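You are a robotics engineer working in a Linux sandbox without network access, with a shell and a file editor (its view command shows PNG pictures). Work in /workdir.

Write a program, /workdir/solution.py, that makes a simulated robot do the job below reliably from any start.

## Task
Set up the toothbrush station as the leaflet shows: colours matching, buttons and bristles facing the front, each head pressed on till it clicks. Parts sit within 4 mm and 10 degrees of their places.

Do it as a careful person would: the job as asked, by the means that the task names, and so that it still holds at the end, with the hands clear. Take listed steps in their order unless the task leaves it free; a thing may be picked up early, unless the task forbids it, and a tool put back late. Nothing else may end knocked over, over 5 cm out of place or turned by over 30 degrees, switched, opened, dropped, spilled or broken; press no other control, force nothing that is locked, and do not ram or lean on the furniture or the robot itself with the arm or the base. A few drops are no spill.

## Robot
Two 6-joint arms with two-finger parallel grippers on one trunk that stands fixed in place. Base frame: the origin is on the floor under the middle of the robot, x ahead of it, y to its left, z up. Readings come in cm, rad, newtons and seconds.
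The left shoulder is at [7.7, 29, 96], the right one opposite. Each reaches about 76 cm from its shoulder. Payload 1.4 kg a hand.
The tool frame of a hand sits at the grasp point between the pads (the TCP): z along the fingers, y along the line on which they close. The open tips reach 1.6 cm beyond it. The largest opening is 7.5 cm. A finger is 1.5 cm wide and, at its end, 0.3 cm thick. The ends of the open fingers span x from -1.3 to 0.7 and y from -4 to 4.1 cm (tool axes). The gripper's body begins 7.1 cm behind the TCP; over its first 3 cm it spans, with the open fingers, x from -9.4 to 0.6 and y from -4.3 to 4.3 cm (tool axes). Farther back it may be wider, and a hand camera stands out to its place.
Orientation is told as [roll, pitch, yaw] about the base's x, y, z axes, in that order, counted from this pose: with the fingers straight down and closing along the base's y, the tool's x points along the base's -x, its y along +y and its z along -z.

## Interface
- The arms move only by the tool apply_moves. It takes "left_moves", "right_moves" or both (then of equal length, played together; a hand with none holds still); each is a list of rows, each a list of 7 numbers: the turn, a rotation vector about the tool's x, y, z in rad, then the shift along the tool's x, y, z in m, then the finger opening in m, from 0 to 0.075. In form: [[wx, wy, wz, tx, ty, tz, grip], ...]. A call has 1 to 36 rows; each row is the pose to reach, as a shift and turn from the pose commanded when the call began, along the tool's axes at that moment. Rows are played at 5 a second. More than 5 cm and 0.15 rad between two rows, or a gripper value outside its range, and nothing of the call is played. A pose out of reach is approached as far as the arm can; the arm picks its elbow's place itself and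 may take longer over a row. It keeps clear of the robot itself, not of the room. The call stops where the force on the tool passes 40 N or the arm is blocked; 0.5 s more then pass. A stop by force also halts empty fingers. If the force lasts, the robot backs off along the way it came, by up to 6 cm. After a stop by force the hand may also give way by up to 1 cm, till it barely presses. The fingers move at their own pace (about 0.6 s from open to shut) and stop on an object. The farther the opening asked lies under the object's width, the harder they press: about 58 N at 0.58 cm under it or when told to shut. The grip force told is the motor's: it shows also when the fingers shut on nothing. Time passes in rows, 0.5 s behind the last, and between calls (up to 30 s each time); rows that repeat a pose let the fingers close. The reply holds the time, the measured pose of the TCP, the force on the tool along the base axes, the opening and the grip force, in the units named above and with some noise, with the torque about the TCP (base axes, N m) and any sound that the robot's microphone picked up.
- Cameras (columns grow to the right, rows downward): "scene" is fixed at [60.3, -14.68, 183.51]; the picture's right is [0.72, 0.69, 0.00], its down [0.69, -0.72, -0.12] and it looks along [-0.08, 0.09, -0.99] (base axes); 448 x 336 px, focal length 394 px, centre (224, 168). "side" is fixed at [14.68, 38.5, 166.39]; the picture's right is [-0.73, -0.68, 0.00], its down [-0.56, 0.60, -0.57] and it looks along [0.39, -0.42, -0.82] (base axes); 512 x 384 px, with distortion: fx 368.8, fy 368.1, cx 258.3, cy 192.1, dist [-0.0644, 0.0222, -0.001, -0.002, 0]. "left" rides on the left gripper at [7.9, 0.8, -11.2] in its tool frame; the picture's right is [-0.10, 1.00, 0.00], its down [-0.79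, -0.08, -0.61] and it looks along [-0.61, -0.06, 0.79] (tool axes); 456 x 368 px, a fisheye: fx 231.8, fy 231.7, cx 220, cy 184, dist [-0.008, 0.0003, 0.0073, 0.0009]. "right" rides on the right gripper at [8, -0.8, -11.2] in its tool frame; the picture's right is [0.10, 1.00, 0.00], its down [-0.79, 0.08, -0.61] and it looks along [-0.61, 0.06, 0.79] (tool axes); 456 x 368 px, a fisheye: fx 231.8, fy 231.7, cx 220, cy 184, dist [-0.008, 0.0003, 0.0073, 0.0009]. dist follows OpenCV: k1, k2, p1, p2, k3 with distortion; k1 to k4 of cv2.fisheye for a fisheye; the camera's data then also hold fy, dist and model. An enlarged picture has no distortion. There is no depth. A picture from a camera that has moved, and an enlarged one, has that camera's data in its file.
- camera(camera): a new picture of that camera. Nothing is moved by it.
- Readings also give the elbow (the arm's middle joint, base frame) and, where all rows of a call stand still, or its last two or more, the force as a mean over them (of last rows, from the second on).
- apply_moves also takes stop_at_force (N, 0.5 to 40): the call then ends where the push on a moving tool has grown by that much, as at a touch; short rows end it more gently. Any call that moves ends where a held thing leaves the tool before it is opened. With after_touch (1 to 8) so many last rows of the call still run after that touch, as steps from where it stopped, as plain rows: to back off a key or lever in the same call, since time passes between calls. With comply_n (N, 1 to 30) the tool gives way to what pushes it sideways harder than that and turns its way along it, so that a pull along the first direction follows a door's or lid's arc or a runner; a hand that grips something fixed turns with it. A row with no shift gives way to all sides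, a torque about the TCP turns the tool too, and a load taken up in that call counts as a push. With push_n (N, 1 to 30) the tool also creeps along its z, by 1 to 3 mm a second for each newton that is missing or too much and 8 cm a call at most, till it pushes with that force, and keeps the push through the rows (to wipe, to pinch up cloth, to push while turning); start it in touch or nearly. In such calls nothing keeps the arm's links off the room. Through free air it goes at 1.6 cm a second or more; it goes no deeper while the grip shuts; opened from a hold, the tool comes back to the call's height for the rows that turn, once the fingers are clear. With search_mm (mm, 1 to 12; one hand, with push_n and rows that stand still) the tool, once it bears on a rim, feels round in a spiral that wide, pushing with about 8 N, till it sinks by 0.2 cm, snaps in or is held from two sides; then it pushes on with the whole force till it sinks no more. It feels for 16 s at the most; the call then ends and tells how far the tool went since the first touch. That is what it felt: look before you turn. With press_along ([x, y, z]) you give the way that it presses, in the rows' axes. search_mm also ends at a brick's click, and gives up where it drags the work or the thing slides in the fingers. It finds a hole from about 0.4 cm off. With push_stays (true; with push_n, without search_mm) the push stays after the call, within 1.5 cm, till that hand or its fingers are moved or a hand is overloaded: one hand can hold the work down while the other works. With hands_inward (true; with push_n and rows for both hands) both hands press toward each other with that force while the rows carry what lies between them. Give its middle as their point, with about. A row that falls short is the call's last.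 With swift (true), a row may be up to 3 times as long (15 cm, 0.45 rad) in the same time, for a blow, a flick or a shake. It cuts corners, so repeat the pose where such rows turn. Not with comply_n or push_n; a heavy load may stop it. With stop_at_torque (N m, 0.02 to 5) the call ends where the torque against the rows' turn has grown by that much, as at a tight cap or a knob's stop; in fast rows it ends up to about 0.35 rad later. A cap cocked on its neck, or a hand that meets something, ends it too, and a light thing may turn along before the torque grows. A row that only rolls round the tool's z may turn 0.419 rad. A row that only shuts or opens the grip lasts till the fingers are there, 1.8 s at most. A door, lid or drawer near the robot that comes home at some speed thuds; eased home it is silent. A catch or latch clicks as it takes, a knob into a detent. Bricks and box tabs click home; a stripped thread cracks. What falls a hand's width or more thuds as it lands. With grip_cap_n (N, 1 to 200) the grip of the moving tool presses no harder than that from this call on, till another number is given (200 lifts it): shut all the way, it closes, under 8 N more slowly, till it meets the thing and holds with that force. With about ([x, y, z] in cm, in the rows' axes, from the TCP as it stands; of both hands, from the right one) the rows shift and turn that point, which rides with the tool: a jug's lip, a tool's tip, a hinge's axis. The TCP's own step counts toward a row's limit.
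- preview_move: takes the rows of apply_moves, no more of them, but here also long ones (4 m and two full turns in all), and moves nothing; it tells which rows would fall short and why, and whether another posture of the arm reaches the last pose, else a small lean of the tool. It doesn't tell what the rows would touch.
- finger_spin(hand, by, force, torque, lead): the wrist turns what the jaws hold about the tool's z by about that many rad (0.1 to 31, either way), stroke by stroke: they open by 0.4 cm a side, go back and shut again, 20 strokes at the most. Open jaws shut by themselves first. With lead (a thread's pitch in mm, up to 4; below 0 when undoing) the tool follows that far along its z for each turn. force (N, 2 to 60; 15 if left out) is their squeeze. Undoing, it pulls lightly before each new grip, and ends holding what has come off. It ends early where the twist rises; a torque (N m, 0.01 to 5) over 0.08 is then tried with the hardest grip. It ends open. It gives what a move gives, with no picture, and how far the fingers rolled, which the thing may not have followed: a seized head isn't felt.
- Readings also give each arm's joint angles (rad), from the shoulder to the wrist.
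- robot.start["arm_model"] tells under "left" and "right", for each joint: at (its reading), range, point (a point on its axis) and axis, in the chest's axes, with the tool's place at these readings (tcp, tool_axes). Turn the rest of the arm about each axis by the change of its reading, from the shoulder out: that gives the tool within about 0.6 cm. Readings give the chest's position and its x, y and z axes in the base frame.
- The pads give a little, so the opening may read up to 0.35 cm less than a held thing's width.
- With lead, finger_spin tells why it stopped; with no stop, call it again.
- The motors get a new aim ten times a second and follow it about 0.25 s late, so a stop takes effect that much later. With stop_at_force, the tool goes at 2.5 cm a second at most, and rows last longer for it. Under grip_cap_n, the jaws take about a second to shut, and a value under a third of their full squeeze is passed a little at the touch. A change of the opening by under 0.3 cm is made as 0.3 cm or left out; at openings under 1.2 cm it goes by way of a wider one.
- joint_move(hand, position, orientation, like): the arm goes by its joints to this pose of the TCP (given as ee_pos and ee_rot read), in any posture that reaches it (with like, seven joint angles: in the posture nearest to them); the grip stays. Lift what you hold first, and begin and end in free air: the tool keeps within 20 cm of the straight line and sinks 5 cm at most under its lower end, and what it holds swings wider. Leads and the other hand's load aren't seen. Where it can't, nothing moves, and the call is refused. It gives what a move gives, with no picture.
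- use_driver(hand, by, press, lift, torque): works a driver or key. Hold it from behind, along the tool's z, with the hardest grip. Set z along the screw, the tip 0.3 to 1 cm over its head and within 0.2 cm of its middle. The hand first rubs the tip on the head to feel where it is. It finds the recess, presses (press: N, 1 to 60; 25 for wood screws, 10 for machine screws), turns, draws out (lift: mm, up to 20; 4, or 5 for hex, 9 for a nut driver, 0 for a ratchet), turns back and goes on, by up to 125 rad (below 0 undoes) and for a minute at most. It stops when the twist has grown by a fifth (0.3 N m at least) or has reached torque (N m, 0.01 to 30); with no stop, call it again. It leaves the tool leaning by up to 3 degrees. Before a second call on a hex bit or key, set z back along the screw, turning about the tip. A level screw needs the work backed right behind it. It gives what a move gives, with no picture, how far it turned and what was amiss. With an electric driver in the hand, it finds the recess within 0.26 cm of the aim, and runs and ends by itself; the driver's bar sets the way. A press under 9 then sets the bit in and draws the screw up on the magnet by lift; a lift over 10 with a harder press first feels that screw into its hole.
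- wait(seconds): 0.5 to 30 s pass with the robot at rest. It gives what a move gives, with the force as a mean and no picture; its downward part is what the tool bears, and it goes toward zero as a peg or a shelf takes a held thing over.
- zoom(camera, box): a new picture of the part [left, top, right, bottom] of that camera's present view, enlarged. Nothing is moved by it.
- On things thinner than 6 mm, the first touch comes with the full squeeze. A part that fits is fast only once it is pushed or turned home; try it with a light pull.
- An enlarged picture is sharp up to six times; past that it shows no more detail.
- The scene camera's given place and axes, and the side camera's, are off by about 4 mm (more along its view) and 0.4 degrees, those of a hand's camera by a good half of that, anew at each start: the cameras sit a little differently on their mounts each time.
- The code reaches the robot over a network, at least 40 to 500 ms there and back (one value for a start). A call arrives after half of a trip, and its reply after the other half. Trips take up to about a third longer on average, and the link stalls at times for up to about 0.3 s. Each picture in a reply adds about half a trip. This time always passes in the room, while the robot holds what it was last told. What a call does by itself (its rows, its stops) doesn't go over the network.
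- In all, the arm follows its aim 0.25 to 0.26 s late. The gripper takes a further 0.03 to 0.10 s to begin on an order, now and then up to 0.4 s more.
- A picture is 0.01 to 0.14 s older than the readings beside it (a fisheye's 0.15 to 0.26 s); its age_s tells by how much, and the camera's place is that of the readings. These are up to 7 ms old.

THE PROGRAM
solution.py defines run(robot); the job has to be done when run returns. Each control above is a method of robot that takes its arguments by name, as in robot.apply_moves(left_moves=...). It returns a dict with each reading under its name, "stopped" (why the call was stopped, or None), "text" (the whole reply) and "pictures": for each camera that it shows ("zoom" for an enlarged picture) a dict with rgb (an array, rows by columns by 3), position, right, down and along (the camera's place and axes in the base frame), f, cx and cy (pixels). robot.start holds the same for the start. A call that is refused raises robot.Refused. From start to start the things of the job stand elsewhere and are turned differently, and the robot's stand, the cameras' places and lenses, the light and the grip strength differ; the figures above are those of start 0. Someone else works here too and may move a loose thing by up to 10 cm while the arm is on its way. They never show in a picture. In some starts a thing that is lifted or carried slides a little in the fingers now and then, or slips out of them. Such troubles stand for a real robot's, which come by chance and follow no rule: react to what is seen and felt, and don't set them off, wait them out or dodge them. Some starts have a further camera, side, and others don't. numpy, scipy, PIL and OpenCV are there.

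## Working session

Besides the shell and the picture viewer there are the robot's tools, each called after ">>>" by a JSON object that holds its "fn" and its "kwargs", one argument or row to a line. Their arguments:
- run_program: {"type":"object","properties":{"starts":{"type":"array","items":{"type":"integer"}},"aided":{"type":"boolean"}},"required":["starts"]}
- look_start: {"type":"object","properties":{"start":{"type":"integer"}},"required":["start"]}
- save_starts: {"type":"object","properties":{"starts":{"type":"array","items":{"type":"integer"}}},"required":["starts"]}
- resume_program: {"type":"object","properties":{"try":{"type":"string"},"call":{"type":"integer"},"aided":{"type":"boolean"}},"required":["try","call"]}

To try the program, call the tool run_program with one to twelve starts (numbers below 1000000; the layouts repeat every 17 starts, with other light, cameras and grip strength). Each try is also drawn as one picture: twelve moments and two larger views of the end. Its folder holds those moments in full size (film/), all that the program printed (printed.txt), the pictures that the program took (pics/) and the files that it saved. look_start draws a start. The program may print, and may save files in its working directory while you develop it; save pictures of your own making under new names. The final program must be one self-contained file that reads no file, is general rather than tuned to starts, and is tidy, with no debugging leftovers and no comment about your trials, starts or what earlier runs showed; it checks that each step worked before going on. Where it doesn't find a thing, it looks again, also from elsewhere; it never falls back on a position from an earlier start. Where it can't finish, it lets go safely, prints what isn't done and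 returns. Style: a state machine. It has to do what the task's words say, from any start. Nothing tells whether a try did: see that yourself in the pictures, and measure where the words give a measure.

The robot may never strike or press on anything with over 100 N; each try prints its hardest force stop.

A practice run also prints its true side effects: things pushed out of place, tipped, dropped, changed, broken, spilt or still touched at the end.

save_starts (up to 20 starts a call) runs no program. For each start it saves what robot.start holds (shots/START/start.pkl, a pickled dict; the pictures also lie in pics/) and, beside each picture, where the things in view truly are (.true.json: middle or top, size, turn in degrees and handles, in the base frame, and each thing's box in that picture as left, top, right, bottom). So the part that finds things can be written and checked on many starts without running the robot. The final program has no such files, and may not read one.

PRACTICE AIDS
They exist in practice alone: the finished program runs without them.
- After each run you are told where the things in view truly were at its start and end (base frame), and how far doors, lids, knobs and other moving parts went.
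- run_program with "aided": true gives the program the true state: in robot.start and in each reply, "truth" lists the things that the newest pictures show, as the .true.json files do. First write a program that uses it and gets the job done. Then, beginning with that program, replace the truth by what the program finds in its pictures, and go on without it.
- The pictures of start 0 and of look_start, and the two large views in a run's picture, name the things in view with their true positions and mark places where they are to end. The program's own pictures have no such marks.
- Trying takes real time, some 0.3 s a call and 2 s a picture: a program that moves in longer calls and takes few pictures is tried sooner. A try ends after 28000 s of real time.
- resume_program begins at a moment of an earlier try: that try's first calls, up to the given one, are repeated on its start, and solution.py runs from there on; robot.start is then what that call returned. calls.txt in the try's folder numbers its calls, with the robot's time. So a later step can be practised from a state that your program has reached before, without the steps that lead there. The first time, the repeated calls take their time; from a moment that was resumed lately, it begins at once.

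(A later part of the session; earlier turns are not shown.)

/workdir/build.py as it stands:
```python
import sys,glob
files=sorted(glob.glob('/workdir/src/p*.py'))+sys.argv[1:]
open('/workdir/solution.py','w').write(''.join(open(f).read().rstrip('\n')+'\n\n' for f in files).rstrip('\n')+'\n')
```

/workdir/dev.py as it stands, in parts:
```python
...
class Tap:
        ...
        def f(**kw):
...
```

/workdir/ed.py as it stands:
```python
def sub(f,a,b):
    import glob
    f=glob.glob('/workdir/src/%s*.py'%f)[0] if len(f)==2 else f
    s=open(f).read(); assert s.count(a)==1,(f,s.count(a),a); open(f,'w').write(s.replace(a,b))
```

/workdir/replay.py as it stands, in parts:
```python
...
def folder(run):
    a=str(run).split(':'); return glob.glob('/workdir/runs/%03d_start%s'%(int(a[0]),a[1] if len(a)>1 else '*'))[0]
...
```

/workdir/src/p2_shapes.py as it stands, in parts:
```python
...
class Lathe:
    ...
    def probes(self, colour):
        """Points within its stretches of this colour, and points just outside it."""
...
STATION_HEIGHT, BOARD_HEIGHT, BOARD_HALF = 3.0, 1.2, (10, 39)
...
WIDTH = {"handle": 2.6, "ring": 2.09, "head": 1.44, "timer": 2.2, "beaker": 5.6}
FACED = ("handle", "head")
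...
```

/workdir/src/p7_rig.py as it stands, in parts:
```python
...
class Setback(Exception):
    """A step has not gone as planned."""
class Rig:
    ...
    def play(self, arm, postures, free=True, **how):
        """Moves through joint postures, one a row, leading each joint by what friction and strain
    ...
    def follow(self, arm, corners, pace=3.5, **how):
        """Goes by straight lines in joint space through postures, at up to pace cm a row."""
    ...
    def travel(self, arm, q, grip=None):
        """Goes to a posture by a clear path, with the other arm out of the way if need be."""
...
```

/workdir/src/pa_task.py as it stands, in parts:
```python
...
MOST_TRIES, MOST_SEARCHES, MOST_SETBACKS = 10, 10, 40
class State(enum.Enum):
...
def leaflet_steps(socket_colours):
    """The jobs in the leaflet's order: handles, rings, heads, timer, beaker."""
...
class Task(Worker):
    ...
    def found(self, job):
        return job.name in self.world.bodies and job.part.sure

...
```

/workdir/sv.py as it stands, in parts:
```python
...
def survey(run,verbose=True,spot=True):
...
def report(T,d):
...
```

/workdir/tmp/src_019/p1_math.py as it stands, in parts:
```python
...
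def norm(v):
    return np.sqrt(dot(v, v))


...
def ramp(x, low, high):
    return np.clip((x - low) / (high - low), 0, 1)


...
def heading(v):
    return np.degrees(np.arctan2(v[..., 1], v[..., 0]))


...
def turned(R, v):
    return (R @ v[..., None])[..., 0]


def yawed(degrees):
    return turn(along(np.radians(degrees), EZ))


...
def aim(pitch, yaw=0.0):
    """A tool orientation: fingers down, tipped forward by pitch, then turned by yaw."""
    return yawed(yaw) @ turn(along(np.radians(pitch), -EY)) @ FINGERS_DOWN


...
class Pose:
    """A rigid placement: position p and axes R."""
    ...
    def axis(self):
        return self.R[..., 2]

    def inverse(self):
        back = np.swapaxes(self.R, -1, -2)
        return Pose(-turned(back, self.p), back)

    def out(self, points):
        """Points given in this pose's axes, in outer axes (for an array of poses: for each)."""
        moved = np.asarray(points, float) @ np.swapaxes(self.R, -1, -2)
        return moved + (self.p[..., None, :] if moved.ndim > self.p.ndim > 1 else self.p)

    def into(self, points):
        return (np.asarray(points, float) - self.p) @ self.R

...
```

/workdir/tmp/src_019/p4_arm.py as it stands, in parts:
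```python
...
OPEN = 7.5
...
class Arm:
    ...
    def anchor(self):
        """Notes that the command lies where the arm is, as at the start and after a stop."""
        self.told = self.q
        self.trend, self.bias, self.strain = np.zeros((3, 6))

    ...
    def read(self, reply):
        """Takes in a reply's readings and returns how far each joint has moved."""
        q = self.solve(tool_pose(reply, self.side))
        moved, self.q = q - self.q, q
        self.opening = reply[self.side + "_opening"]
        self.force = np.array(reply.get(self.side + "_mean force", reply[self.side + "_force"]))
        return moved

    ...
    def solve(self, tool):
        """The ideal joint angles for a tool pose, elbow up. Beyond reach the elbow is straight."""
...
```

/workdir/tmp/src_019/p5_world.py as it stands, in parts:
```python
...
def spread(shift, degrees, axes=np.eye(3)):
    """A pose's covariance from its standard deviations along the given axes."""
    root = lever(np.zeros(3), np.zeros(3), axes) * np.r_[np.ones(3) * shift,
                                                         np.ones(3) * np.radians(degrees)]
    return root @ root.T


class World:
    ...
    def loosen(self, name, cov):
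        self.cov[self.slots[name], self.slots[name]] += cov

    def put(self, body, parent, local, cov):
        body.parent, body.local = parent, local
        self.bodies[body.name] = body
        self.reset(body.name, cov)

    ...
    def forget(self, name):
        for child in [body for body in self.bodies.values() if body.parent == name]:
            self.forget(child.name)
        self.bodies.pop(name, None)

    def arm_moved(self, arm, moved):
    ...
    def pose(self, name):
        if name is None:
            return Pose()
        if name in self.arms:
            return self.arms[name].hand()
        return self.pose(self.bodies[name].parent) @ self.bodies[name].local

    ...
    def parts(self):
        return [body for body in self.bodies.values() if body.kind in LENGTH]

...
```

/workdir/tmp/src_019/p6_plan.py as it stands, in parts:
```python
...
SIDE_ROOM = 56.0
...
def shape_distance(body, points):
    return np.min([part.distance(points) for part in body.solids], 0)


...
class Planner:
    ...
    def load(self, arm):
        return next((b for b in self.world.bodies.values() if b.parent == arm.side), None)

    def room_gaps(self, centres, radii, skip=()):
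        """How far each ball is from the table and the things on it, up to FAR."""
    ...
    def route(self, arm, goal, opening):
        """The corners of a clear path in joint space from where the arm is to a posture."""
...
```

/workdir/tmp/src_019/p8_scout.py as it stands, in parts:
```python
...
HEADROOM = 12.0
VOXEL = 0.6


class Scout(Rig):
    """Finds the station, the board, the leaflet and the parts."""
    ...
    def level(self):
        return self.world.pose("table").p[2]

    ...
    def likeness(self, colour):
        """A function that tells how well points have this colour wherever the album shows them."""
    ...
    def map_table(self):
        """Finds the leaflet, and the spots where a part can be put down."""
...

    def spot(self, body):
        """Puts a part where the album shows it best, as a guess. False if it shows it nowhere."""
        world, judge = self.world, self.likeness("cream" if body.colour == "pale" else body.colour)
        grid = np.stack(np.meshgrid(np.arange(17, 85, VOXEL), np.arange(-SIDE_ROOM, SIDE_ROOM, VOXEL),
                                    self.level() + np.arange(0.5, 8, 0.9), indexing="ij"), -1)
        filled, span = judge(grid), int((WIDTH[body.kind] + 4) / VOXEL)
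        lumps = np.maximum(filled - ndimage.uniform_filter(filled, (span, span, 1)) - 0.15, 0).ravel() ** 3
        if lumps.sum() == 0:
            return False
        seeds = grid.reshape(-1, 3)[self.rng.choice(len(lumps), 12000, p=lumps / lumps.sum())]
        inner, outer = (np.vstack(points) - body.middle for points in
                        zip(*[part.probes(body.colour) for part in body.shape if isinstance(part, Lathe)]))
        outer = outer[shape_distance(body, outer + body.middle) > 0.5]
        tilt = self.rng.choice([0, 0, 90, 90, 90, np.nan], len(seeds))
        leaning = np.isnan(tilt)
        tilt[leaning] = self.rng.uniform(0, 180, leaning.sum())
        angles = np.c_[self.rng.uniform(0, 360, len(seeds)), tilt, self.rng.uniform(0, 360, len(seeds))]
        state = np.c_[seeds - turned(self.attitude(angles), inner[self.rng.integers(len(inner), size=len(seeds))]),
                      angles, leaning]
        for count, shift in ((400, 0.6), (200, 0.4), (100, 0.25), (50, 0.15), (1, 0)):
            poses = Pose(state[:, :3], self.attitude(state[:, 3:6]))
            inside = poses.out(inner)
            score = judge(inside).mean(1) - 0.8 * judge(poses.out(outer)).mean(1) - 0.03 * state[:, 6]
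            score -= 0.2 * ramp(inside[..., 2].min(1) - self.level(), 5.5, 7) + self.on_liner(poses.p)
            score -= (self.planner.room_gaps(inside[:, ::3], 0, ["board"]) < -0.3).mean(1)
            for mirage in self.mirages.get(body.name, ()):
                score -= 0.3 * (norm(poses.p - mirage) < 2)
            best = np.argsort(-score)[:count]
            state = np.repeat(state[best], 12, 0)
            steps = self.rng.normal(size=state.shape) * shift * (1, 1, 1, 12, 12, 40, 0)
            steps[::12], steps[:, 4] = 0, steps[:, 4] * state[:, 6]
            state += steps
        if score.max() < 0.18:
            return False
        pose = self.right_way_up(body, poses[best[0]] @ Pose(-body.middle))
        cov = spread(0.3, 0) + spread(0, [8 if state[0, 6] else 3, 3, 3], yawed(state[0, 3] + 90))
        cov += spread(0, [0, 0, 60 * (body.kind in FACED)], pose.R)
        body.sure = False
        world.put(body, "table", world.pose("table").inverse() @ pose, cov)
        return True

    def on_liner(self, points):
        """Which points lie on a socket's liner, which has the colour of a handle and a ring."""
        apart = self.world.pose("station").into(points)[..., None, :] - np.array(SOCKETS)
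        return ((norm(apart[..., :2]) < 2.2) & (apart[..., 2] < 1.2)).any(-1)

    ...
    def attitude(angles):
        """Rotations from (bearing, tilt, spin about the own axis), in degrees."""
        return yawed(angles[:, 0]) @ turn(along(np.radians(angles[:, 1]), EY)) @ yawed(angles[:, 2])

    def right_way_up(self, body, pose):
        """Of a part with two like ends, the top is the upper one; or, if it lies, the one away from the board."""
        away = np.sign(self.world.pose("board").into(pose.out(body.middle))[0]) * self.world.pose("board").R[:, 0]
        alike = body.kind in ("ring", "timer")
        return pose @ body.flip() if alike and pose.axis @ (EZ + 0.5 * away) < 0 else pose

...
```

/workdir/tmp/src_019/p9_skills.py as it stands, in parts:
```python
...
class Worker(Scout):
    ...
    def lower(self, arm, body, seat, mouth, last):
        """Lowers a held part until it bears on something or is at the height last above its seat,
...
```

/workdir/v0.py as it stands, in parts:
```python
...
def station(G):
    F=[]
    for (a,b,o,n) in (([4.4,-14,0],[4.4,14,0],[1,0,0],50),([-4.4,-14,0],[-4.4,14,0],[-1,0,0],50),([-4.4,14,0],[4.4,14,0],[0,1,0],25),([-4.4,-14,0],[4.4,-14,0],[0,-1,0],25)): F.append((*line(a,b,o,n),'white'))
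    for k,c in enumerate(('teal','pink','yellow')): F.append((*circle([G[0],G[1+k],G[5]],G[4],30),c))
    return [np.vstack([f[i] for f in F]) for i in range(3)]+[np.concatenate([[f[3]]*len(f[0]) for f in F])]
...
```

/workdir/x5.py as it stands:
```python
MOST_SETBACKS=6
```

```bash
cd /workdir
python3 - <<'E'
from ed import sub
sub('p6','''SIDE_ROOM = 56.0
FAR = 3.0
''','''FAR = 3.0
''')
sub('p6','''        self.rng = np.random.default_rng(0)

    def other(self, arm):''','''        self.rng = np.random.default_rng(0)
        self.sides = [arm.points[0, 1] + 9 * arm.sign for arm in (world.arms["right"], world.arms["left"])]
        self.obstructed = []

    def widen(self, points):
        """Notes that there is no wall as far to the sides as these points."""
        self.sides = [min(self.sides[0], points[:, 1].min()), max(self.sides[1], points[:, 1].max())]

    def other(self, arm):''')
sub('p6','''        gaps = np.minimum(centres[..., 2] - world.pose("table").p[2], SIDE_ROOM - abs(centres[..., 1]))
''','''        gaps = np.minimum(centres[..., 1] - self.sides[0], self.sides[1] - centres[..., 1])
        gaps = np.minimum(gaps, centres[..., 2] - world.pose("table").p[2])
''')
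sub('p6','''        """How far each ball is from the table and the things on it, up to FAR."""''','''        """How far each ball is from the walls, the table and the things on it, up to FAR."""''')
sub('p6','''            room = np.minimum(room, apart.min((1, 2)) / 4 - 0.25)
        return room
''','''            room = np.minimum(room, apart.min((1, 2)) / 4 - 0.25)
        for posture in [posture for which, posture in self.obstructed if which is arm]:
            room = np.minimum(room, norm((q - posture) * (10, 10, 10, 4, 2, 2)))
        return room

    def parking(self, arm):
        """A high posture that leaves the middle free: as far to the arm's side as there is room."""
        postures = np.tile(arm.solve(Pose([32, arm.points[0, 1], 105], aim(20))), (7, 1))
        postures[:, 0] += arm.sign * np.radians(np.linspace(30, 0, 7))
        return postures[np.argmax(np.minimum(self.room(arm, postures, OPEN), 1.05))]
''')
sub('p7','''        self.sounds = ""

''','''        self.sounds, self.steady = "", True

''')
sub('p7','''        self.world.arm_moved(arm, arm.read(reply))
        self.sounds += str(reply.get("heard", ""))
        if reply["stopped"]:
            arm.anchor()
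            raise Setback(reply["stopped"])
''','''        self.note(reply)
        self.steady = False
        if reply["stopped"] or any("out of reach" in key for key in reply):
            arm.anchor()
            raise Setback(reply["stopped"] or "a move was out of the %s arm's reach" % arm.side)

    def note(self, reply):
        for arm in self.arms.values():
            self.world.arm_moved(arm, arm.read(reply))
        self.sounds += str(reply.get("heard", ""))
''')
sub('p7','''        if free and abs(short).max() > 0.08:
            arm.anchor()
            raise Setback("the %s arm did not get where it was sent" % arm.side)
''','''        if free and abs(short).max() > 0.08:
            self.play(arm, np.tile(arm.q, (2, 1)), free=False)
            raise Setback("the %s arm did not get where it was sent" % arm.side)
''')
sub('p7','''        if route is None and norm(other.q - self.parking(other)) > 0.1:
            way = self.planner.route(other, self.parking(other), other.opening)
''','''        if route is None and not self.parked(other):
            way = self.planner.route(other, self.planner.parking(other), other.opening)
''')
sub('p7','''    @staticmethod
    def parking(arm):
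        return arm.solve(Pose([28, arm.sign * 42, 105], aim(20, arm.sign * 25)))

    def park(self, arm):
        if norm(arm.q - self.parking(arm)) > 0.1:
            self.travel(arm, self.parking(arm))
''','''    def parked(self, arm):
        return norm(arm.q - self.planner.parking(arm)) < 0.1

    def park(self, arm):
        if not self.parked(arm):
            self.travel(arm, self.planner.parking(arm))
''')
sub('p7','''        """An enlarged picture of these points from a hand's camera."""
''','''        """An enlarged picture of these points from a hand's camera, once the arms have come to rest."""
        if not self.steady:
            self.note(self.robot.wait(seconds=0.7))
            self.steady = True
''')
E
grep -n "SIDE_ROOM\|parking" src/*.py; grep -o "'[a-z_ ,]*':" -h runs/020_start*/log.txt | sort | uniq -c; python3 - <<'E'
import pickle
d=pickle.load(open('/workdir/shots/1/start.pkl','rb')); print(list(d))
E
```

```text
src/p6_plan.py:116:    def parking(self, arm):
src/p7_rig.py:100:            way = self.planner.route(other, self.planner.parking(other), other.opening)
src/p7_rig.py:112:        return norm(arm.q - self.planner.parking(arm)) < 0.1
src/p7_rig.py:116:            self.travel(arm, self.planner.parking(arm))
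src/p8_scout.py:188:        grid = np.stack(np.meshgrid(np.arange(17, 85, VOXEL), np.arange(-SIDE_ROOM, SIDE_ROOM, VOXEL),
     68 'grip_cap_n':
     17 'hardest press of base, trunk or arm so far':
    490 'head pan, tilt':
      7 'heard':
     34 'stop_at_force':
     20 'stops so far':
['stopped', 'text', 't', 'left_ee_pos', 'left_ee_rot', 'left_force', 'left_torque', 'left_opening', 'left_grasp_force', 'left_joint angles', 'left_elbow', 'right_ee_pos', 'right_ee_rot', 'right_force', 'right_torque', 'right_opening', 'right_grasp_force', 'right_joint angles', 'right_elbow', 'chest position', 'chest axes', 'pictures', 'arm_model']
```

```bash
cd /workdir; python3 - <<'E'
from ed import sub
sub('p7','''            if way is not None:
                self.follow(other, way)
''','''            if way is not None:
                self.drive(other, way)
''')
sub('p7','''        load, arm.grip = self.planner.load(arm), arm.grip if grip is None else grip
        self.follow(arm, route, 2.5 if load else 3.5)
        if load:
            self.world.loosen(load.name, spread([0.06, 0.01, 0.06], [0.2, 0.8, 0.2]))
''','''        arm.grip = arm.grip if grip is None else grip
        self.drive(arm, route)

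    def drive(self, arm, route):
        """Follows a route. Where the arm meets something unknown, it keeps away from then on."""
        load = self.planner.load(arm)
        try:
            self.follow(arm, route, 2.5 if load else 3.5)
        except Setback:
            if not load:
                self.planner.obstructed.append((arm, arm.q))
            raise
        if load:
            self.world.loosen(load.name, spread([0.06, 0.01, 0.06], [0.2, 0.8, 0.2]))
''')
sub('p7','''            if route is not None:
                self.follow(arm, route)
                return True''','''            if route is not None:
                self.drive(arm, route)
                return True''')
sub('p8','''        station.sure = world.bodies["board"].sure = True
''','''        station.sure = world.bodies["board"].sure = True
        self.planner.widen(pose.out([(0, side * (BOARD_HALF[1] + 4), 0) for side in (-1, 1)]))
''')
sub('p8','''        self.spots = board.into(points[ndimage.binary_erosion(firm, np.ones((11, 11))) | on_board])
''','''        self.spots = board.into(points[ndimage.binary_erosion(firm, np.ones((11, 11))) | on_board])
        self.planner.widen(points[ndimage.binary_erosion(firm, np.ones((7, 9))) | on_board])
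''')
sub('p8','''np.arange(-SIDE_ROOM, SIDE_ROOM, VOXEL),''','''np.arange(right - 4, left + 4, VOXEL),''')
sub('p8','''        grid = np.stack(np.meshgrid(np.arange(17, 85''','''        right, left = self.planner.sides
        grid = np.stack(np.meshgrid(np.arange(17, 85''')
sub('p8','''        """Finds the leaflet, and the spots where a part can be put down."""''','''        """Finds the leaflet, the spots where a part can be put down, and how wide the table is."""''')
sub('p8','''        body.sure = seen > missed and not self.on_liner(world.middle(name))
        return body.sure
''','''        body.sure = seen > missed and self.plausible(body)
        return body.sure

    def plausible(self, body):
        """A loose part lies neither on a liner nor within another thing."""
        middle = self.world.middle(body.name)[None]
        return not body.loose or not (self.on_liner(middle) | (self.planner.room_gaps(middle, 0, [body.name]) < -0.2))[0]
''')
sub('pa','''        lacking = [job for job in self.jobs if not self.found(job)]
''','''        lacking = [job for job in self.jobs if not (self.found(job) and self.plausible(job.part))]
''')
sub('pa','''        state, setbacks = State.SURVEY, 0
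        while state is not State.END:
            try:
                state = getattr(self, state.name.lower())()
            except Setback as setback:
                print("Setback:", setback)
                setbacks += 1
                state = (State.RECOVER if setbacks < MOST_SETBACKS
                         else State.FINISH if setbacks < MOST_SETBACKS + 3 else State.END)
''','''        state = State.SURVEY
        while state is not State.END:
            try:
                state = getattr(self, state.name.lower())()
            except Setback as setback:
                print("Setback:", setback)
                self.setbacks += 1
                state = State.RECOVER if self.setbacks < MOST_SETBACKS + 3 else State.END
''')
sub('pa','''        self.yaw, self.cameras, self.misses = 0, [], 0
''','''        self.yaw, self.cameras, self.misses, self.setbacks = 0, [], 0, 0
''')
sub('pa','''        return State.CHOOSE if self.jobs else State.SURVEY
''','''        return State.FINISH if self.setbacks >= MOST_SETBACKS else State.CHOOSE if self.jobs else State.SURVEY
''')
E
cat > t3.py <<'E'
from sv import *
for r in sys.argv[1:]:
    T=survey(r,False); print('   sides',np.array(T.planner.sides)-T.world.pose('board').p[1],T.world.pose('board').p, [np.degrees(T.planner.parking(a)[0]) for a in T.arms.values()])
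E
python3 t3.py 20:1 20:6 20:8 19:9; grep -n "find_station" -A10 src/p8_scout.py | head -14
```

```text
20:1 surprise mean 4.0 max 11.6 board q 0.83 ok 0.57 board [ 0.38 -0.   -2.92] -0.18
     hand:0.8/0 hand:0.6/0 hand:4.1/36 ring:0.8/24 ring:0.6/0 ring:0.9/43 head:0.9/0 head:0.8/0 head:0.5/0 time:0.6/7 beak:0.3/1
   sides [-54.03  55.63] [47.23  9.34 74.66] [np.float64(30.00125236149519), np.float64(-10.010316538032454)]
20:6 surprise mean 1.5 max 2.5 board q 0.93 ok 0.91 board [ 0.98 -0.04 -3.01] 0.02
     hand:0.9/0 hand:0.2/0 hand:0.8/0 ring:0.4/28 ring:0.2/0 ring:0.2/40 head:0.3/0 head:0.2/0 head:0.2/0 time:0.3/0 beak:1.9/32
   sides [-54.01  55.56] [43.8   9.01 74.69] [np.float64(30.007769799531072), np.float64(-14.996560867870892)]
20:8 surprise mean 1.8 max 3.3 board q 0.93 ok 0.91 board [ 1.   -0.05 -3.02] 0.01
     hand:0.5/0 hand:0.9/0 hand:3.7/33 ring:0.2/37 ring:0.3/0 ring:0.4/43 head:0.4/0 head:0.4/0 head:0.1/0 time:1.7/26 beak:0.3/0
   sides [-54.  54.] [57.65 -1.57 74.92] [np.float64(30.010632289654797), np.float64(-29.993159107557602)]
19:9 surprise mean 1.6 max 2.5 board q 0.94 ok 0.95 board [ 0.99 -0.02 -3.01] 0.01
     hand:0.8/0 hand:0.6/0 hand:0.7/0 ring:0.2/31 ring:0.1/0 ring:0.4/0 head:0.4/0 head:0.3/0 head:0.1/0 time:0.2/0 beak:1.4/0
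   sides [-54.    54.03] [47.07 -0.98 75.  ] [np.float64(29.988927915555237), np.float64(-30.012188177443804)]
94:    def find_station(self):
95-        """Has each arm look over the table, from one high place after another, till it sees the station."""
96-        for arm in self.arms.values():
97-            self.park(self.planner.other(arm))
98-            for pitch, yaw, y in ((25, -10, 14), (40, -25, 22), (45, 0, 10), (30, 20, 16)):
99-                self.travel(arm, arm.solve(Pose([36, arm.sign * y, 104], aim(pitch, arm.sign * yaw))))
100-                if self.sight_fingers(arm) & self.sight_station(arm, self.look(arm, self.field(arm))):
101-                    break
102-        return "station" in self.world.bodies
103-
104-    # ---- pictures of the table
```

```bash
cd /workdir; cat > t4.py <<'E'
from sv import *
import io,contextlib
Ts={}
for r in sys.argv[1:]:
    with contextlib.redirect_stdout(io.StringIO()): T=survey(r,False,False)
    T.map_table(); print(r)
    for seed in range(4):
        T.rng=np.random.default_rng(seed); W=T.world
        for b in W.parts(): W.forget(b.name)
        T.steps=leaflet_steps(W.bodies['station'].colour); T.jobs=sum(T.steps,[]); t0=time.time()
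        for job in sorted(T.jobs,key=lambda job:-WIDTH[job.kind]): T.spot(job.part)
        report(T,folder(r))
    print(time.time()-t0)
E
python3 t4.py 20:6 20:8 19:9 18:5
```

```text
20:6
     hand:0.9/0 hand:0.2/0 hand:0.8/0 ring:0.4/28 ring:0.2/0 ring:0.2/40 head:0.3/0 head:0.2/0 head:0.2/0 time:0.3/0 beak:1.9/32
     hand:0.7/0 hand:0.4/0 hand:1.0/0 ring:0.1/36 ring:0.3/0 ring:0.4/42 head:0.5/0 head:0.3/0 head:0.1/0 time:0.3/0 beak:1.2/5
     hand:0.8/0 hand:0.4/0 hand:2.4/0 ring:0.1/24 ring:0.2/0 ring:0.1/39 head:0.5/0 head:0.4/0 head:0.2/0 time:0.3/0 beak:1.1/3
     hand:0.7/0 hand:0.4/0 hand:2.7/0 ring:0.1/27 ring:0.2/0 ring:0.4/36 head:0.2/0 head:0.4/0 head:0.2/0 time:1.0/11 beak:1.1/0
20.343966484069824
20:8
     hand:0.5/0 hand:0.9/0 hand:3.7/33 ring:0.2/37 ring:0.3/0 ring:0.4/43 head:0.4/0 head:0.4/0 head:0.1/0 time:1.7/26 beak:0.3/0
     hand:0.5/0 hand:0.7/0 hand:4.0/37 ring:0.2/37 ring:0.3/0 ring:51.1/90 head:0.3/0 head:0.4/0 head:0.1/0 time:0.2/0 beak:0.2/0
     hand:0.7/0 hand:0.6/0 hand:0.6/0 ring:0.3/39 ring:0.2/0 ring:0.7/46 head:0.3/0 head:0.3/0 head:0.1/0 time:1.9/31 beak:0.4/0
     hand:0.6/0 hand:0.7/0 hand:0.7/0 ring:0.2/33 ring:0.3/0 ring:0.8/47 head:0.3/0 head:0.3/0 head:0.1/0 time:2.0/32 beak:0.5/0
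21.47175359725952
19:9
     hand:0.8/0 hand:0.6/0 hand:0.7/0 ring:0.2/31 ring:0.1/0 ring:0.4/0 head:0.4/0 head:0.3/0 head:0.1/0 time:0.2/0 beak:1.4/0
     hand:0.9/0 hand:2.3/0 hand:0.8/0 ring:0.1/32 ring:38.6/90 ring:0.3/40 head:0.5/0 head:0.2/0 head:0.1/0 time:0.3/0 beak:1.5/0
     hand:0.7/0 hand:0.3/0 hand:0.8/0 ring:0.1/31 ring:0.1/0 ring:0.5/42 head:0.3/0 head:0.2/0 head:0.1/0 time:0.2/0 beak:1.5/0
     hand:0.7/0 hand:0.2/0 hand:2.7/0 ring:0.1/35 ring:0.1/0 ring:0.1/40 head:0.4/0 head:0.4/0 head:0.1/0 time:0.3/0 beak:1.5/0
17.855586767196655
18:5
     hand:0.7/0 hand:0.2/0 hand:0.6/0 ring:0.7/90 ring:0.2/0 ring:0.4/0 head:0.3/0 head:0.2/0 head:0.1/0 time:0.4/0 beak:1.1/0
     hand:0.8/0 hand:0.3/0 hand:0.5/0 ring:0.1/35 ring:0.1/0 ring:0.1/41 head:0.4/0 head:0.4/0 head:0.3/0 time:0.3/0 beak:1.3/0
     hand:0.8/0 hand:2.4/0 hand:2.2/0 ring:0.3/31 ring:0.1/0 ring:0.4/0 head:0.4/0 head:0.1/0 head:0.4/0 time:0.4/0 beak:1.1/0
     hand:0.7/0 hand:0.2/0 hand:2.6/0 ring:0.8/90 ring:0.1/0 ring:0.3/0 head:0.6/0 head:0.1/0 head:0.4/0 time:0.3/0 beak:1.2/0
18.258957862854004
```

```bash
cd /workdir; python3 - <<'E'
s=open('src/p8_scout.py').read()
a=s.index('    def spot(self, body):'); b=s.index('    def on_liner(')
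new='''    def spot(self, body):
        """Puts a part where the album shows it best, as a guess. False if it shows it nowhere."""
        world, judge = self.world, self.likeness("cream" if body.colour == "pale" else body.colour)
        right, left = self.planner.sides
        grid = np.stack(np.meshgrid(np.arange(17, 85, VOXEL), np.arange(right - 4, left + 4, VOXEL),
                                    self.level() + np.arange(0.5, 8, 0.9), indexing="ij"), -1)
        filled, span = judge(grid), int((WIDTH[body.kind] + 4) / VOXEL)
        lumps = np.maximum(filled - ndimage.uniform_filter(filled, (span, span, 1)) - 0.15, 0).ravel() ** 3
        if lumps.sum() == 0:
            return False
        seeds = grid.reshape(-1, 3)[self.rng.choice(len(lumps), 5000, p=lumps / lumps.sum())]
        fits = [self.fit_lump(body, judge, seeds, tilt) for tilt in (0, 90, None)]
        DBG.append([round(f[0],2) for f in fits])
        best = int(np.argmax([score - doubt for (score, _), doubt in zip(fits, (0, 0.02, LEANING_DOUBT))]))
        score, pose = fits[best]
        if score < 0.18:
            return False
        pose, bearing = self.right_way_up(body, pose @ Pose(-body.middle)), heading(pose.axis)
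        cov = spread(0.3, 0) + spread(0, [(3, 3, 8)[best], 3, 3], yawed(bearing + 90))
        cov += spread(0, [0, 0, 60 * (body.kind in FACED)], pose.R)
        body.sure = False
        world.put(body, "table", world.pose("table").inverse() @ pose, cov)
        return True

    def fit_lump(self, body, judge, seeds, tilt):
        """The pose of a part's middle, near one of the seeds and at this tilt (None: at any), in
        which its colour best fills it and ends with it. Returns the score and that pose."""
        inner, outer = (np.vstack(points) - body.middle for points in
                        zip(*[part.probes(body.colour) for part in body.shape if isinstance(part, Lathe)]))
        outer = outer[shape_distance(body, outer + body.middle) > 0.5]
        angles = self.rng.uniform(0, (360, 180, 360), seeds.shape)
        angles[:, 1] = angles[:, 1] if tilt is None else tilt
        offsets = turned(self.attitude(angles), inner[self.rng.integers(len(inner), size=len(seeds))])
        state = np.c_[seeds - offsets, angles]
        for count, shift in ((150, 0.6), (80, 0.4), (40, 0.25), (20, 0.15), (1, 0)):
            poses = Pose(state[:, :3], self.attitude(state[:, 3:]))
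            inside = poses.out(inner)
            score = judge(inside).mean(1) - 0.8 * judge(poses.out(outer)).mean(1)
            score -= 0.2 * ramp(inside[..., 2].min(1) - self.level(), 5.5, 7) + self.on_liner(poses.p)
            score -= (self.planner.room_gaps(inside[:, ::3], 0, ["board"]) < -0.3).mean(1)
            for mirage in self.mirages.get(body.name, ()):
                score -= 0.3 * (norm(poses.p - mirage) < 2)
            best = np.argsort(-score)[:count]
            state = np.repeat(state[best], 12, 0)
            steps = self.rng.normal(size=state.shape) * shift * (1, 1, 1, 12, 12 * (tilt is None), 40)
            steps[::12] = 0
            state += steps
        return score.max(), poses[best[0]]

'''
open('src/p8_scout.py','w').write((s[:a]+new+s[b:]).replace('VOXEL = 0.6\n','VOXEL = 0.6\nLEANING_DOUBT = 0.1\nDBG=[]\n'))
E
sed -i 's/        report(T,folder(r))/        report(T,folder(r)); print("      "," ".join("%.2f,%.2f,%.2f"%tuple(x) for x in DBG)); DBG.clear()/; s/range(4)/range(2)/' t4.py; python3 t4.py 20:6 20:8 19:9 18:5 20:1
```

```text
20:6
     hand:0.7/0 hand:0.6/0 hand:0.7/0 ring:0.7/90 ring:0.2/0 ring:0.7/90 head:0.6/0 head:0.2/0 head:0.2/0 time:0.4/0 beak:1.6/32
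       0.52,0.58,0.65 0.31,0.52,0.50 0.41,0.52,0.51 0.33,0.52,0.54 0.64,0.47,0.70 0.72,0.82,0.87 0.79,0.64,0.80 0.77,0.80,0.81 0.69,0.56,0.70 0.69,0.58,0.68 0.67,0.58,0.67
     hand:0.5/0 hand:0.7/0 hand:0.8/0 ring:0.1/32 ring:0.2/0 ring:0.5/0 head:0.4/0 head:0.2/0 head:0.2/0 time:0.3/0 beak:2.0/32
       0.52,0.58,0.64 0.31,0.51,0.50 0.42,0.52,0.52 0.34,0.52,0.56 0.64,0.46,0.71 0.72,0.80,0.88 0.79,0.68,0.80 0.76,0.78,0.83 0.70,0.56,0.71 0.70,0.56,0.68 0.66,0.57,0.63
25.29931640625
20:8
     hand:0.8/0 hand:0.7/0 hand:0.6/0 ring:0.2/31 ring:0.3/0 ring:0.4/0 head:0.4/0 head:0.2/0 head:0.2/0 time:0.2/0 beak:1.4/0
       0.58,0.50,0.60 0.32,0.50,0.47 0.39,0.51,0.49 0.33,0.51,0.57 0.46,0.27,0.51 0.72,0.80,0.89 0.74,0.63,0.81 0.72,0.72,0.82 0.73,0.56,0.71 0.67,0.56,0.68 0.67,0.57,0.67
     hand:2.7/0 hand:0.7/0 hand:0.6/0 ring:0.1/32 ring:0.2/0 ring:0.8/90 head:0.4/0 head:0.3/0 head:0.1/0 time:0.5/0 beak:1.0/0
       0.58,0.49,0.61 0.32,0.49,0.48 0.38,0.50,0.49 0.33,0.52,0.57 0.47,0.26,0.52 0.72,0.79,0.88 0.74,0.63,0.78 0.72,0.76,0.82 0.74,0.59,0.71 0.66,0.57,0.64 0.67,0.58,0.64
22.75510334968567
19:9
     hand:0.7/0 hand:0.3/0 hand:2.2/0 ring:0.1/30 ring:0.2/0 ring:0.4/0 head:0.3/0 head:0.2/0 head:0.1/0 time:0.2/0 beak:1.4/0
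       0.61,0.44,0.62 0.33,0.50,0.49 0.42,0.51,0.50 0.34,0.53,0.55 0.67,0.26,0.65 0.71,0.75,0.84 0.77,0.61,0.78 0.77,0.70,0.84 0.74,0.56,0.72 0.69,0.58,0.68 0.64,0.59,0.62
     hand:0.6/0 hand:0.7/0 hand:0.9/0 ring:0.1/31 ring:0.1/0 ring:0.4/0 head:0.4/0 head:0.4/0 head:0.1/0 time:0.2/0 beak:1.7/0
       0.61,0.44,0.61 0.33,0.50,0.50 0.42,0.51,0.51 0.34,0.53,0.56 0.66,0.28,0.67 0.71,0.77,0.87 0.77,0.62,0.78 0.77,0.73,0.81 0.73,0.56,0.72 0.68,0.57,0.66 0.64,0.56,0.62
24.109839916229248
18:5
     hand:0.8/0 hand:0.5/0 hand:0.5/0 ring:0.8/90 ring:0.1/0 ring:0.4/0 head:0.6/0 head:0.1/0 head:0.4/0 time:0.3/0 beak:1.3/0
       0.60,0.46,0.60 0.32,0.49,0.48 0.41,0.51,0.47 0.33,0.52,0.54 0.52,0.28,0.55 0.72,0.82,0.85 0.77,0.61,0.76 0.77,0.76,0.81 0.75,0.55,0.72 0.66,0.56,0.66 0.69,0.57,0.66
     hand:0.4/0 hand:0.6/0 hand:0.8/0 ring:0.8/90 ring:0.1/0 ring:0.4/0 head:0.6/0 head:0.2/0 head:0.3/0 time:0.4/0 beak:1.2/0
       0.60,0.45,0.60 0.32,0.49,0.49 0.41,0.50,0.48 0.33,0.53,0.55 0.52,0.29,0.53 0.71,0.79,0.82 0.77,0.62,0.77 0.77,0.74,0.82 0.75,0.57,0.75 0.67,0.58,0.65 0.69,0.58,0.69
21.302933931350708
20:1
     hand:0.8/0 hand:0.6/0 hand:0.5/0 ring:0.6/90 ring:0.6/0 ring:0.9/90 head:0.8/0 head:0.7/0 head:0.6/0 time:0.9/0 beak:0.3/1
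       0.29,0.53,0.55 0.30,0.48,0.47 0.42,0.50,0.47 0.32,0.50,0.55 0.43,0.27,0.49 0.66,0.70,0.76 0.64,0.59,0.65 0.65,0.73,0.78 0.65,0.49,0.62 0.63,0.49,0.63 0.57,0.48,0.55
     hand:0.4/0 hand:0.7/0 hand:0.6/0 ring:0.8/28 ring:0.5/0 ring:1.2/90 head:0.7/0 head:0.8/0 head:0.7/0 time:0.9/0 beak:0.4/1
       0.30,0.53,0.55 0.30,0.47,0.45 0.42,0.50,0.47 0.33,0.50,0.56 0.43,0.29,0.49 0.65,0.70,0.81 0.64,0.59,0.67 0.65,0.70,0.77 0.64,0.49,0.64 0.64,0.50,0.61 0.57,0.50,0.54
21.279637575149536
```

```bash
cd /workdir; python3 - <<'E'
from ed import sub
sub('p8','''        DBG.append([round(f[0],2) for f in fits])
        best = int(np.argmax([score - doubt for (score, _), doubt in zip(fits, (0, 0.02, LEANING_DOUBT))]))
''','''        rarity = (0, 0.22, 0.22) if body.kind == "ring" else (0, 0, 0.055)
        best = int(np.argmax(np.subtract([score for score, _ in fits], rarity)))
''')
sub('p8','LEANING_DOUBT = 0.1\nDBG=[]\n','')
sub('p8','''                score -= 0.3 * (norm(poses.p - mirage) < 2)
''','''                score -= (norm(poses.p - mirage.p) < 2) * np.where(abs(poses.axis @ mirage.axis) > 0.93, 0.3, 0.06)
''')
sub('pa','''.append(self.world.middle(job.name))''','''.append(self.world.pose(job.name) @ Pose(job.part.middle))''')
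E
sed -i 's/; print("      "," ".join.*$//' t4.py; python3 t4.py 20:6 20:8 20:1; echo 'MOST_SETBACKS=14' > x5.py; python3 build.py dev.py x5.py
```

```text
20:6
     hand:0.5/0 hand:0.5/0 hand:1.0/0 ring:0.3/0 ring:0.2/0 ring:0.4/0 head:0.3/0 head:0.5/0 head:0.4/0 time:0.8/12 beak:1.1/1
     hand:0.9/0 hand:0.5/0 hand:0.8/0 ring:0.1/0 ring:0.2/0 ring:0.4/0 head:0.5/0 head:0.2/0 head:0.2/0 time:0.6/12 beak:1.0/3
18.200087308883667
20:8
     hand:0.8/0 hand:0.7/0 hand:4.0/33 ring:0.4/0 ring:0.3/0 ring:0.3/0 head:0.4/0 head:0.3/0 head:0.2/0 time:0.2/0 beak:1.4/0
     hand:2.7/0 hand:0.7/0 hand:0.6/0 ring:0.5/0 ring:0.2/0 ring:0.4/0 head:0.4/0 head:0.3/0 head:0.3/0 time:0.5/0 beak:1.0/0
20.769067764282227
20:1
     hand:0.8/0 hand:0.6/0 hand:0.5/0 ring:0.8/0 ring:0.6/0 ring:1.0/0 head:0.7/0 head:0.8/0 head:0.6/0 time:2.6/47 beak:0.3/1
     hand:0.4/0 hand:0.7/0 hand:4.1/37 ring:0.8/0 ring:0.5/0 ring:0.8/0 head:0.5/0 head:0.8/0 head:0.7/0 time:2.8/52 beak:0.4/1
19.982027053833008
```

```bash
cd /workdir; python3 - <<'E'
from ed import sub
sub('p8','''            for mirage in self.mirages.get(body.name, ()):
''','''            if tilt is None:
                upper = outer[::2, 2] * poses.axis[:, 2:] > 0
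                support = np.where(upper, self.planner.room_gaps(poses.out(outer[::2]), 0), FAR).min(1)
                score -= 0.15 * ramp(support, 0.5, 2)
            for mirage in self.mirages.get(body.name, ()):
''')
sub('p8','(0, 0, 0.055)','(0, 0, 0.04)')
E
python3 t4.py 20:6 20:8 20:1; python3 build.py dev.py x5.py
```

```text
20:6
     hand:0.8/0 hand:0.4/0 hand:0.8/0 ring:0.1/0 ring:0.2/0 ring:0.4/0 head:0.4/0 head:0.2/0 head:0.1/0 time:0.4/0 beak:1.2/1
     hand:0.6/0 hand:0.7/0 hand:1.0/0 ring:0.3/0 ring:0.2/0 ring:0.5/0 head:0.5/0 head:0.4/0 head:0.1/0 time:0.3/0 beak:1.2/9
25.353782176971436
20:8
     hand:0.8/0 hand:0.7/0 hand:3.2/36 ring:0.4/0 ring:0.3/0 ring:0.3/0 head:0.4/0 head:0.2/0 head:0.2/0 time:0.2/0 beak:1.4/0
     hand:2.7/0 hand:0.7/0 hand:3.6/35 ring:0.4/0 ring:0.2/0 ring:0.3/0 head:0.3/0 head:0.2/0 head:0.2/0 time:0.5/0 beak:1.0/0
19.615718126296997
20:1
     hand:0.8/0 hand:0.6/0 hand:0.5/0 ring:0.8/0 ring:0.6/0 ring:1.0/0 head:0.8/0 head:0.8/0 head:0.6/0 time:0.9/0 beak:0.3/1
     hand:0.4/0 hand:0.7/0 hand:0.6/0 ring:0.8/0 ring:0.5/0 ring:0.9/0 head:0.7/0 head:0.4/0 head:0.6/0 time:0.9/0 beak:0.4/1
23.012478828430176
```

```bash
cd /workdir; python3 - <<'E'
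from ed import sub
sub('p8','''        rarity = (0, 0.22, 0.22) if body.kind == "ring" else (0, 0, 0.04)
''','''        rarity = {"ring": (0, 0.22, 0.22), "handle": (0, 0, 0.1)}.get(body.kind, (0, 0, 0.04))
''')
E
python3 build.py dev.py x5.py; python3 -c "import ast;ast.parse(open('solution.py').read())"; df -h /workdir | tail -1; du -sh runs
```

```text
/dev/vda        252G  2.8G   79G   4% /
1.3G	runs
```

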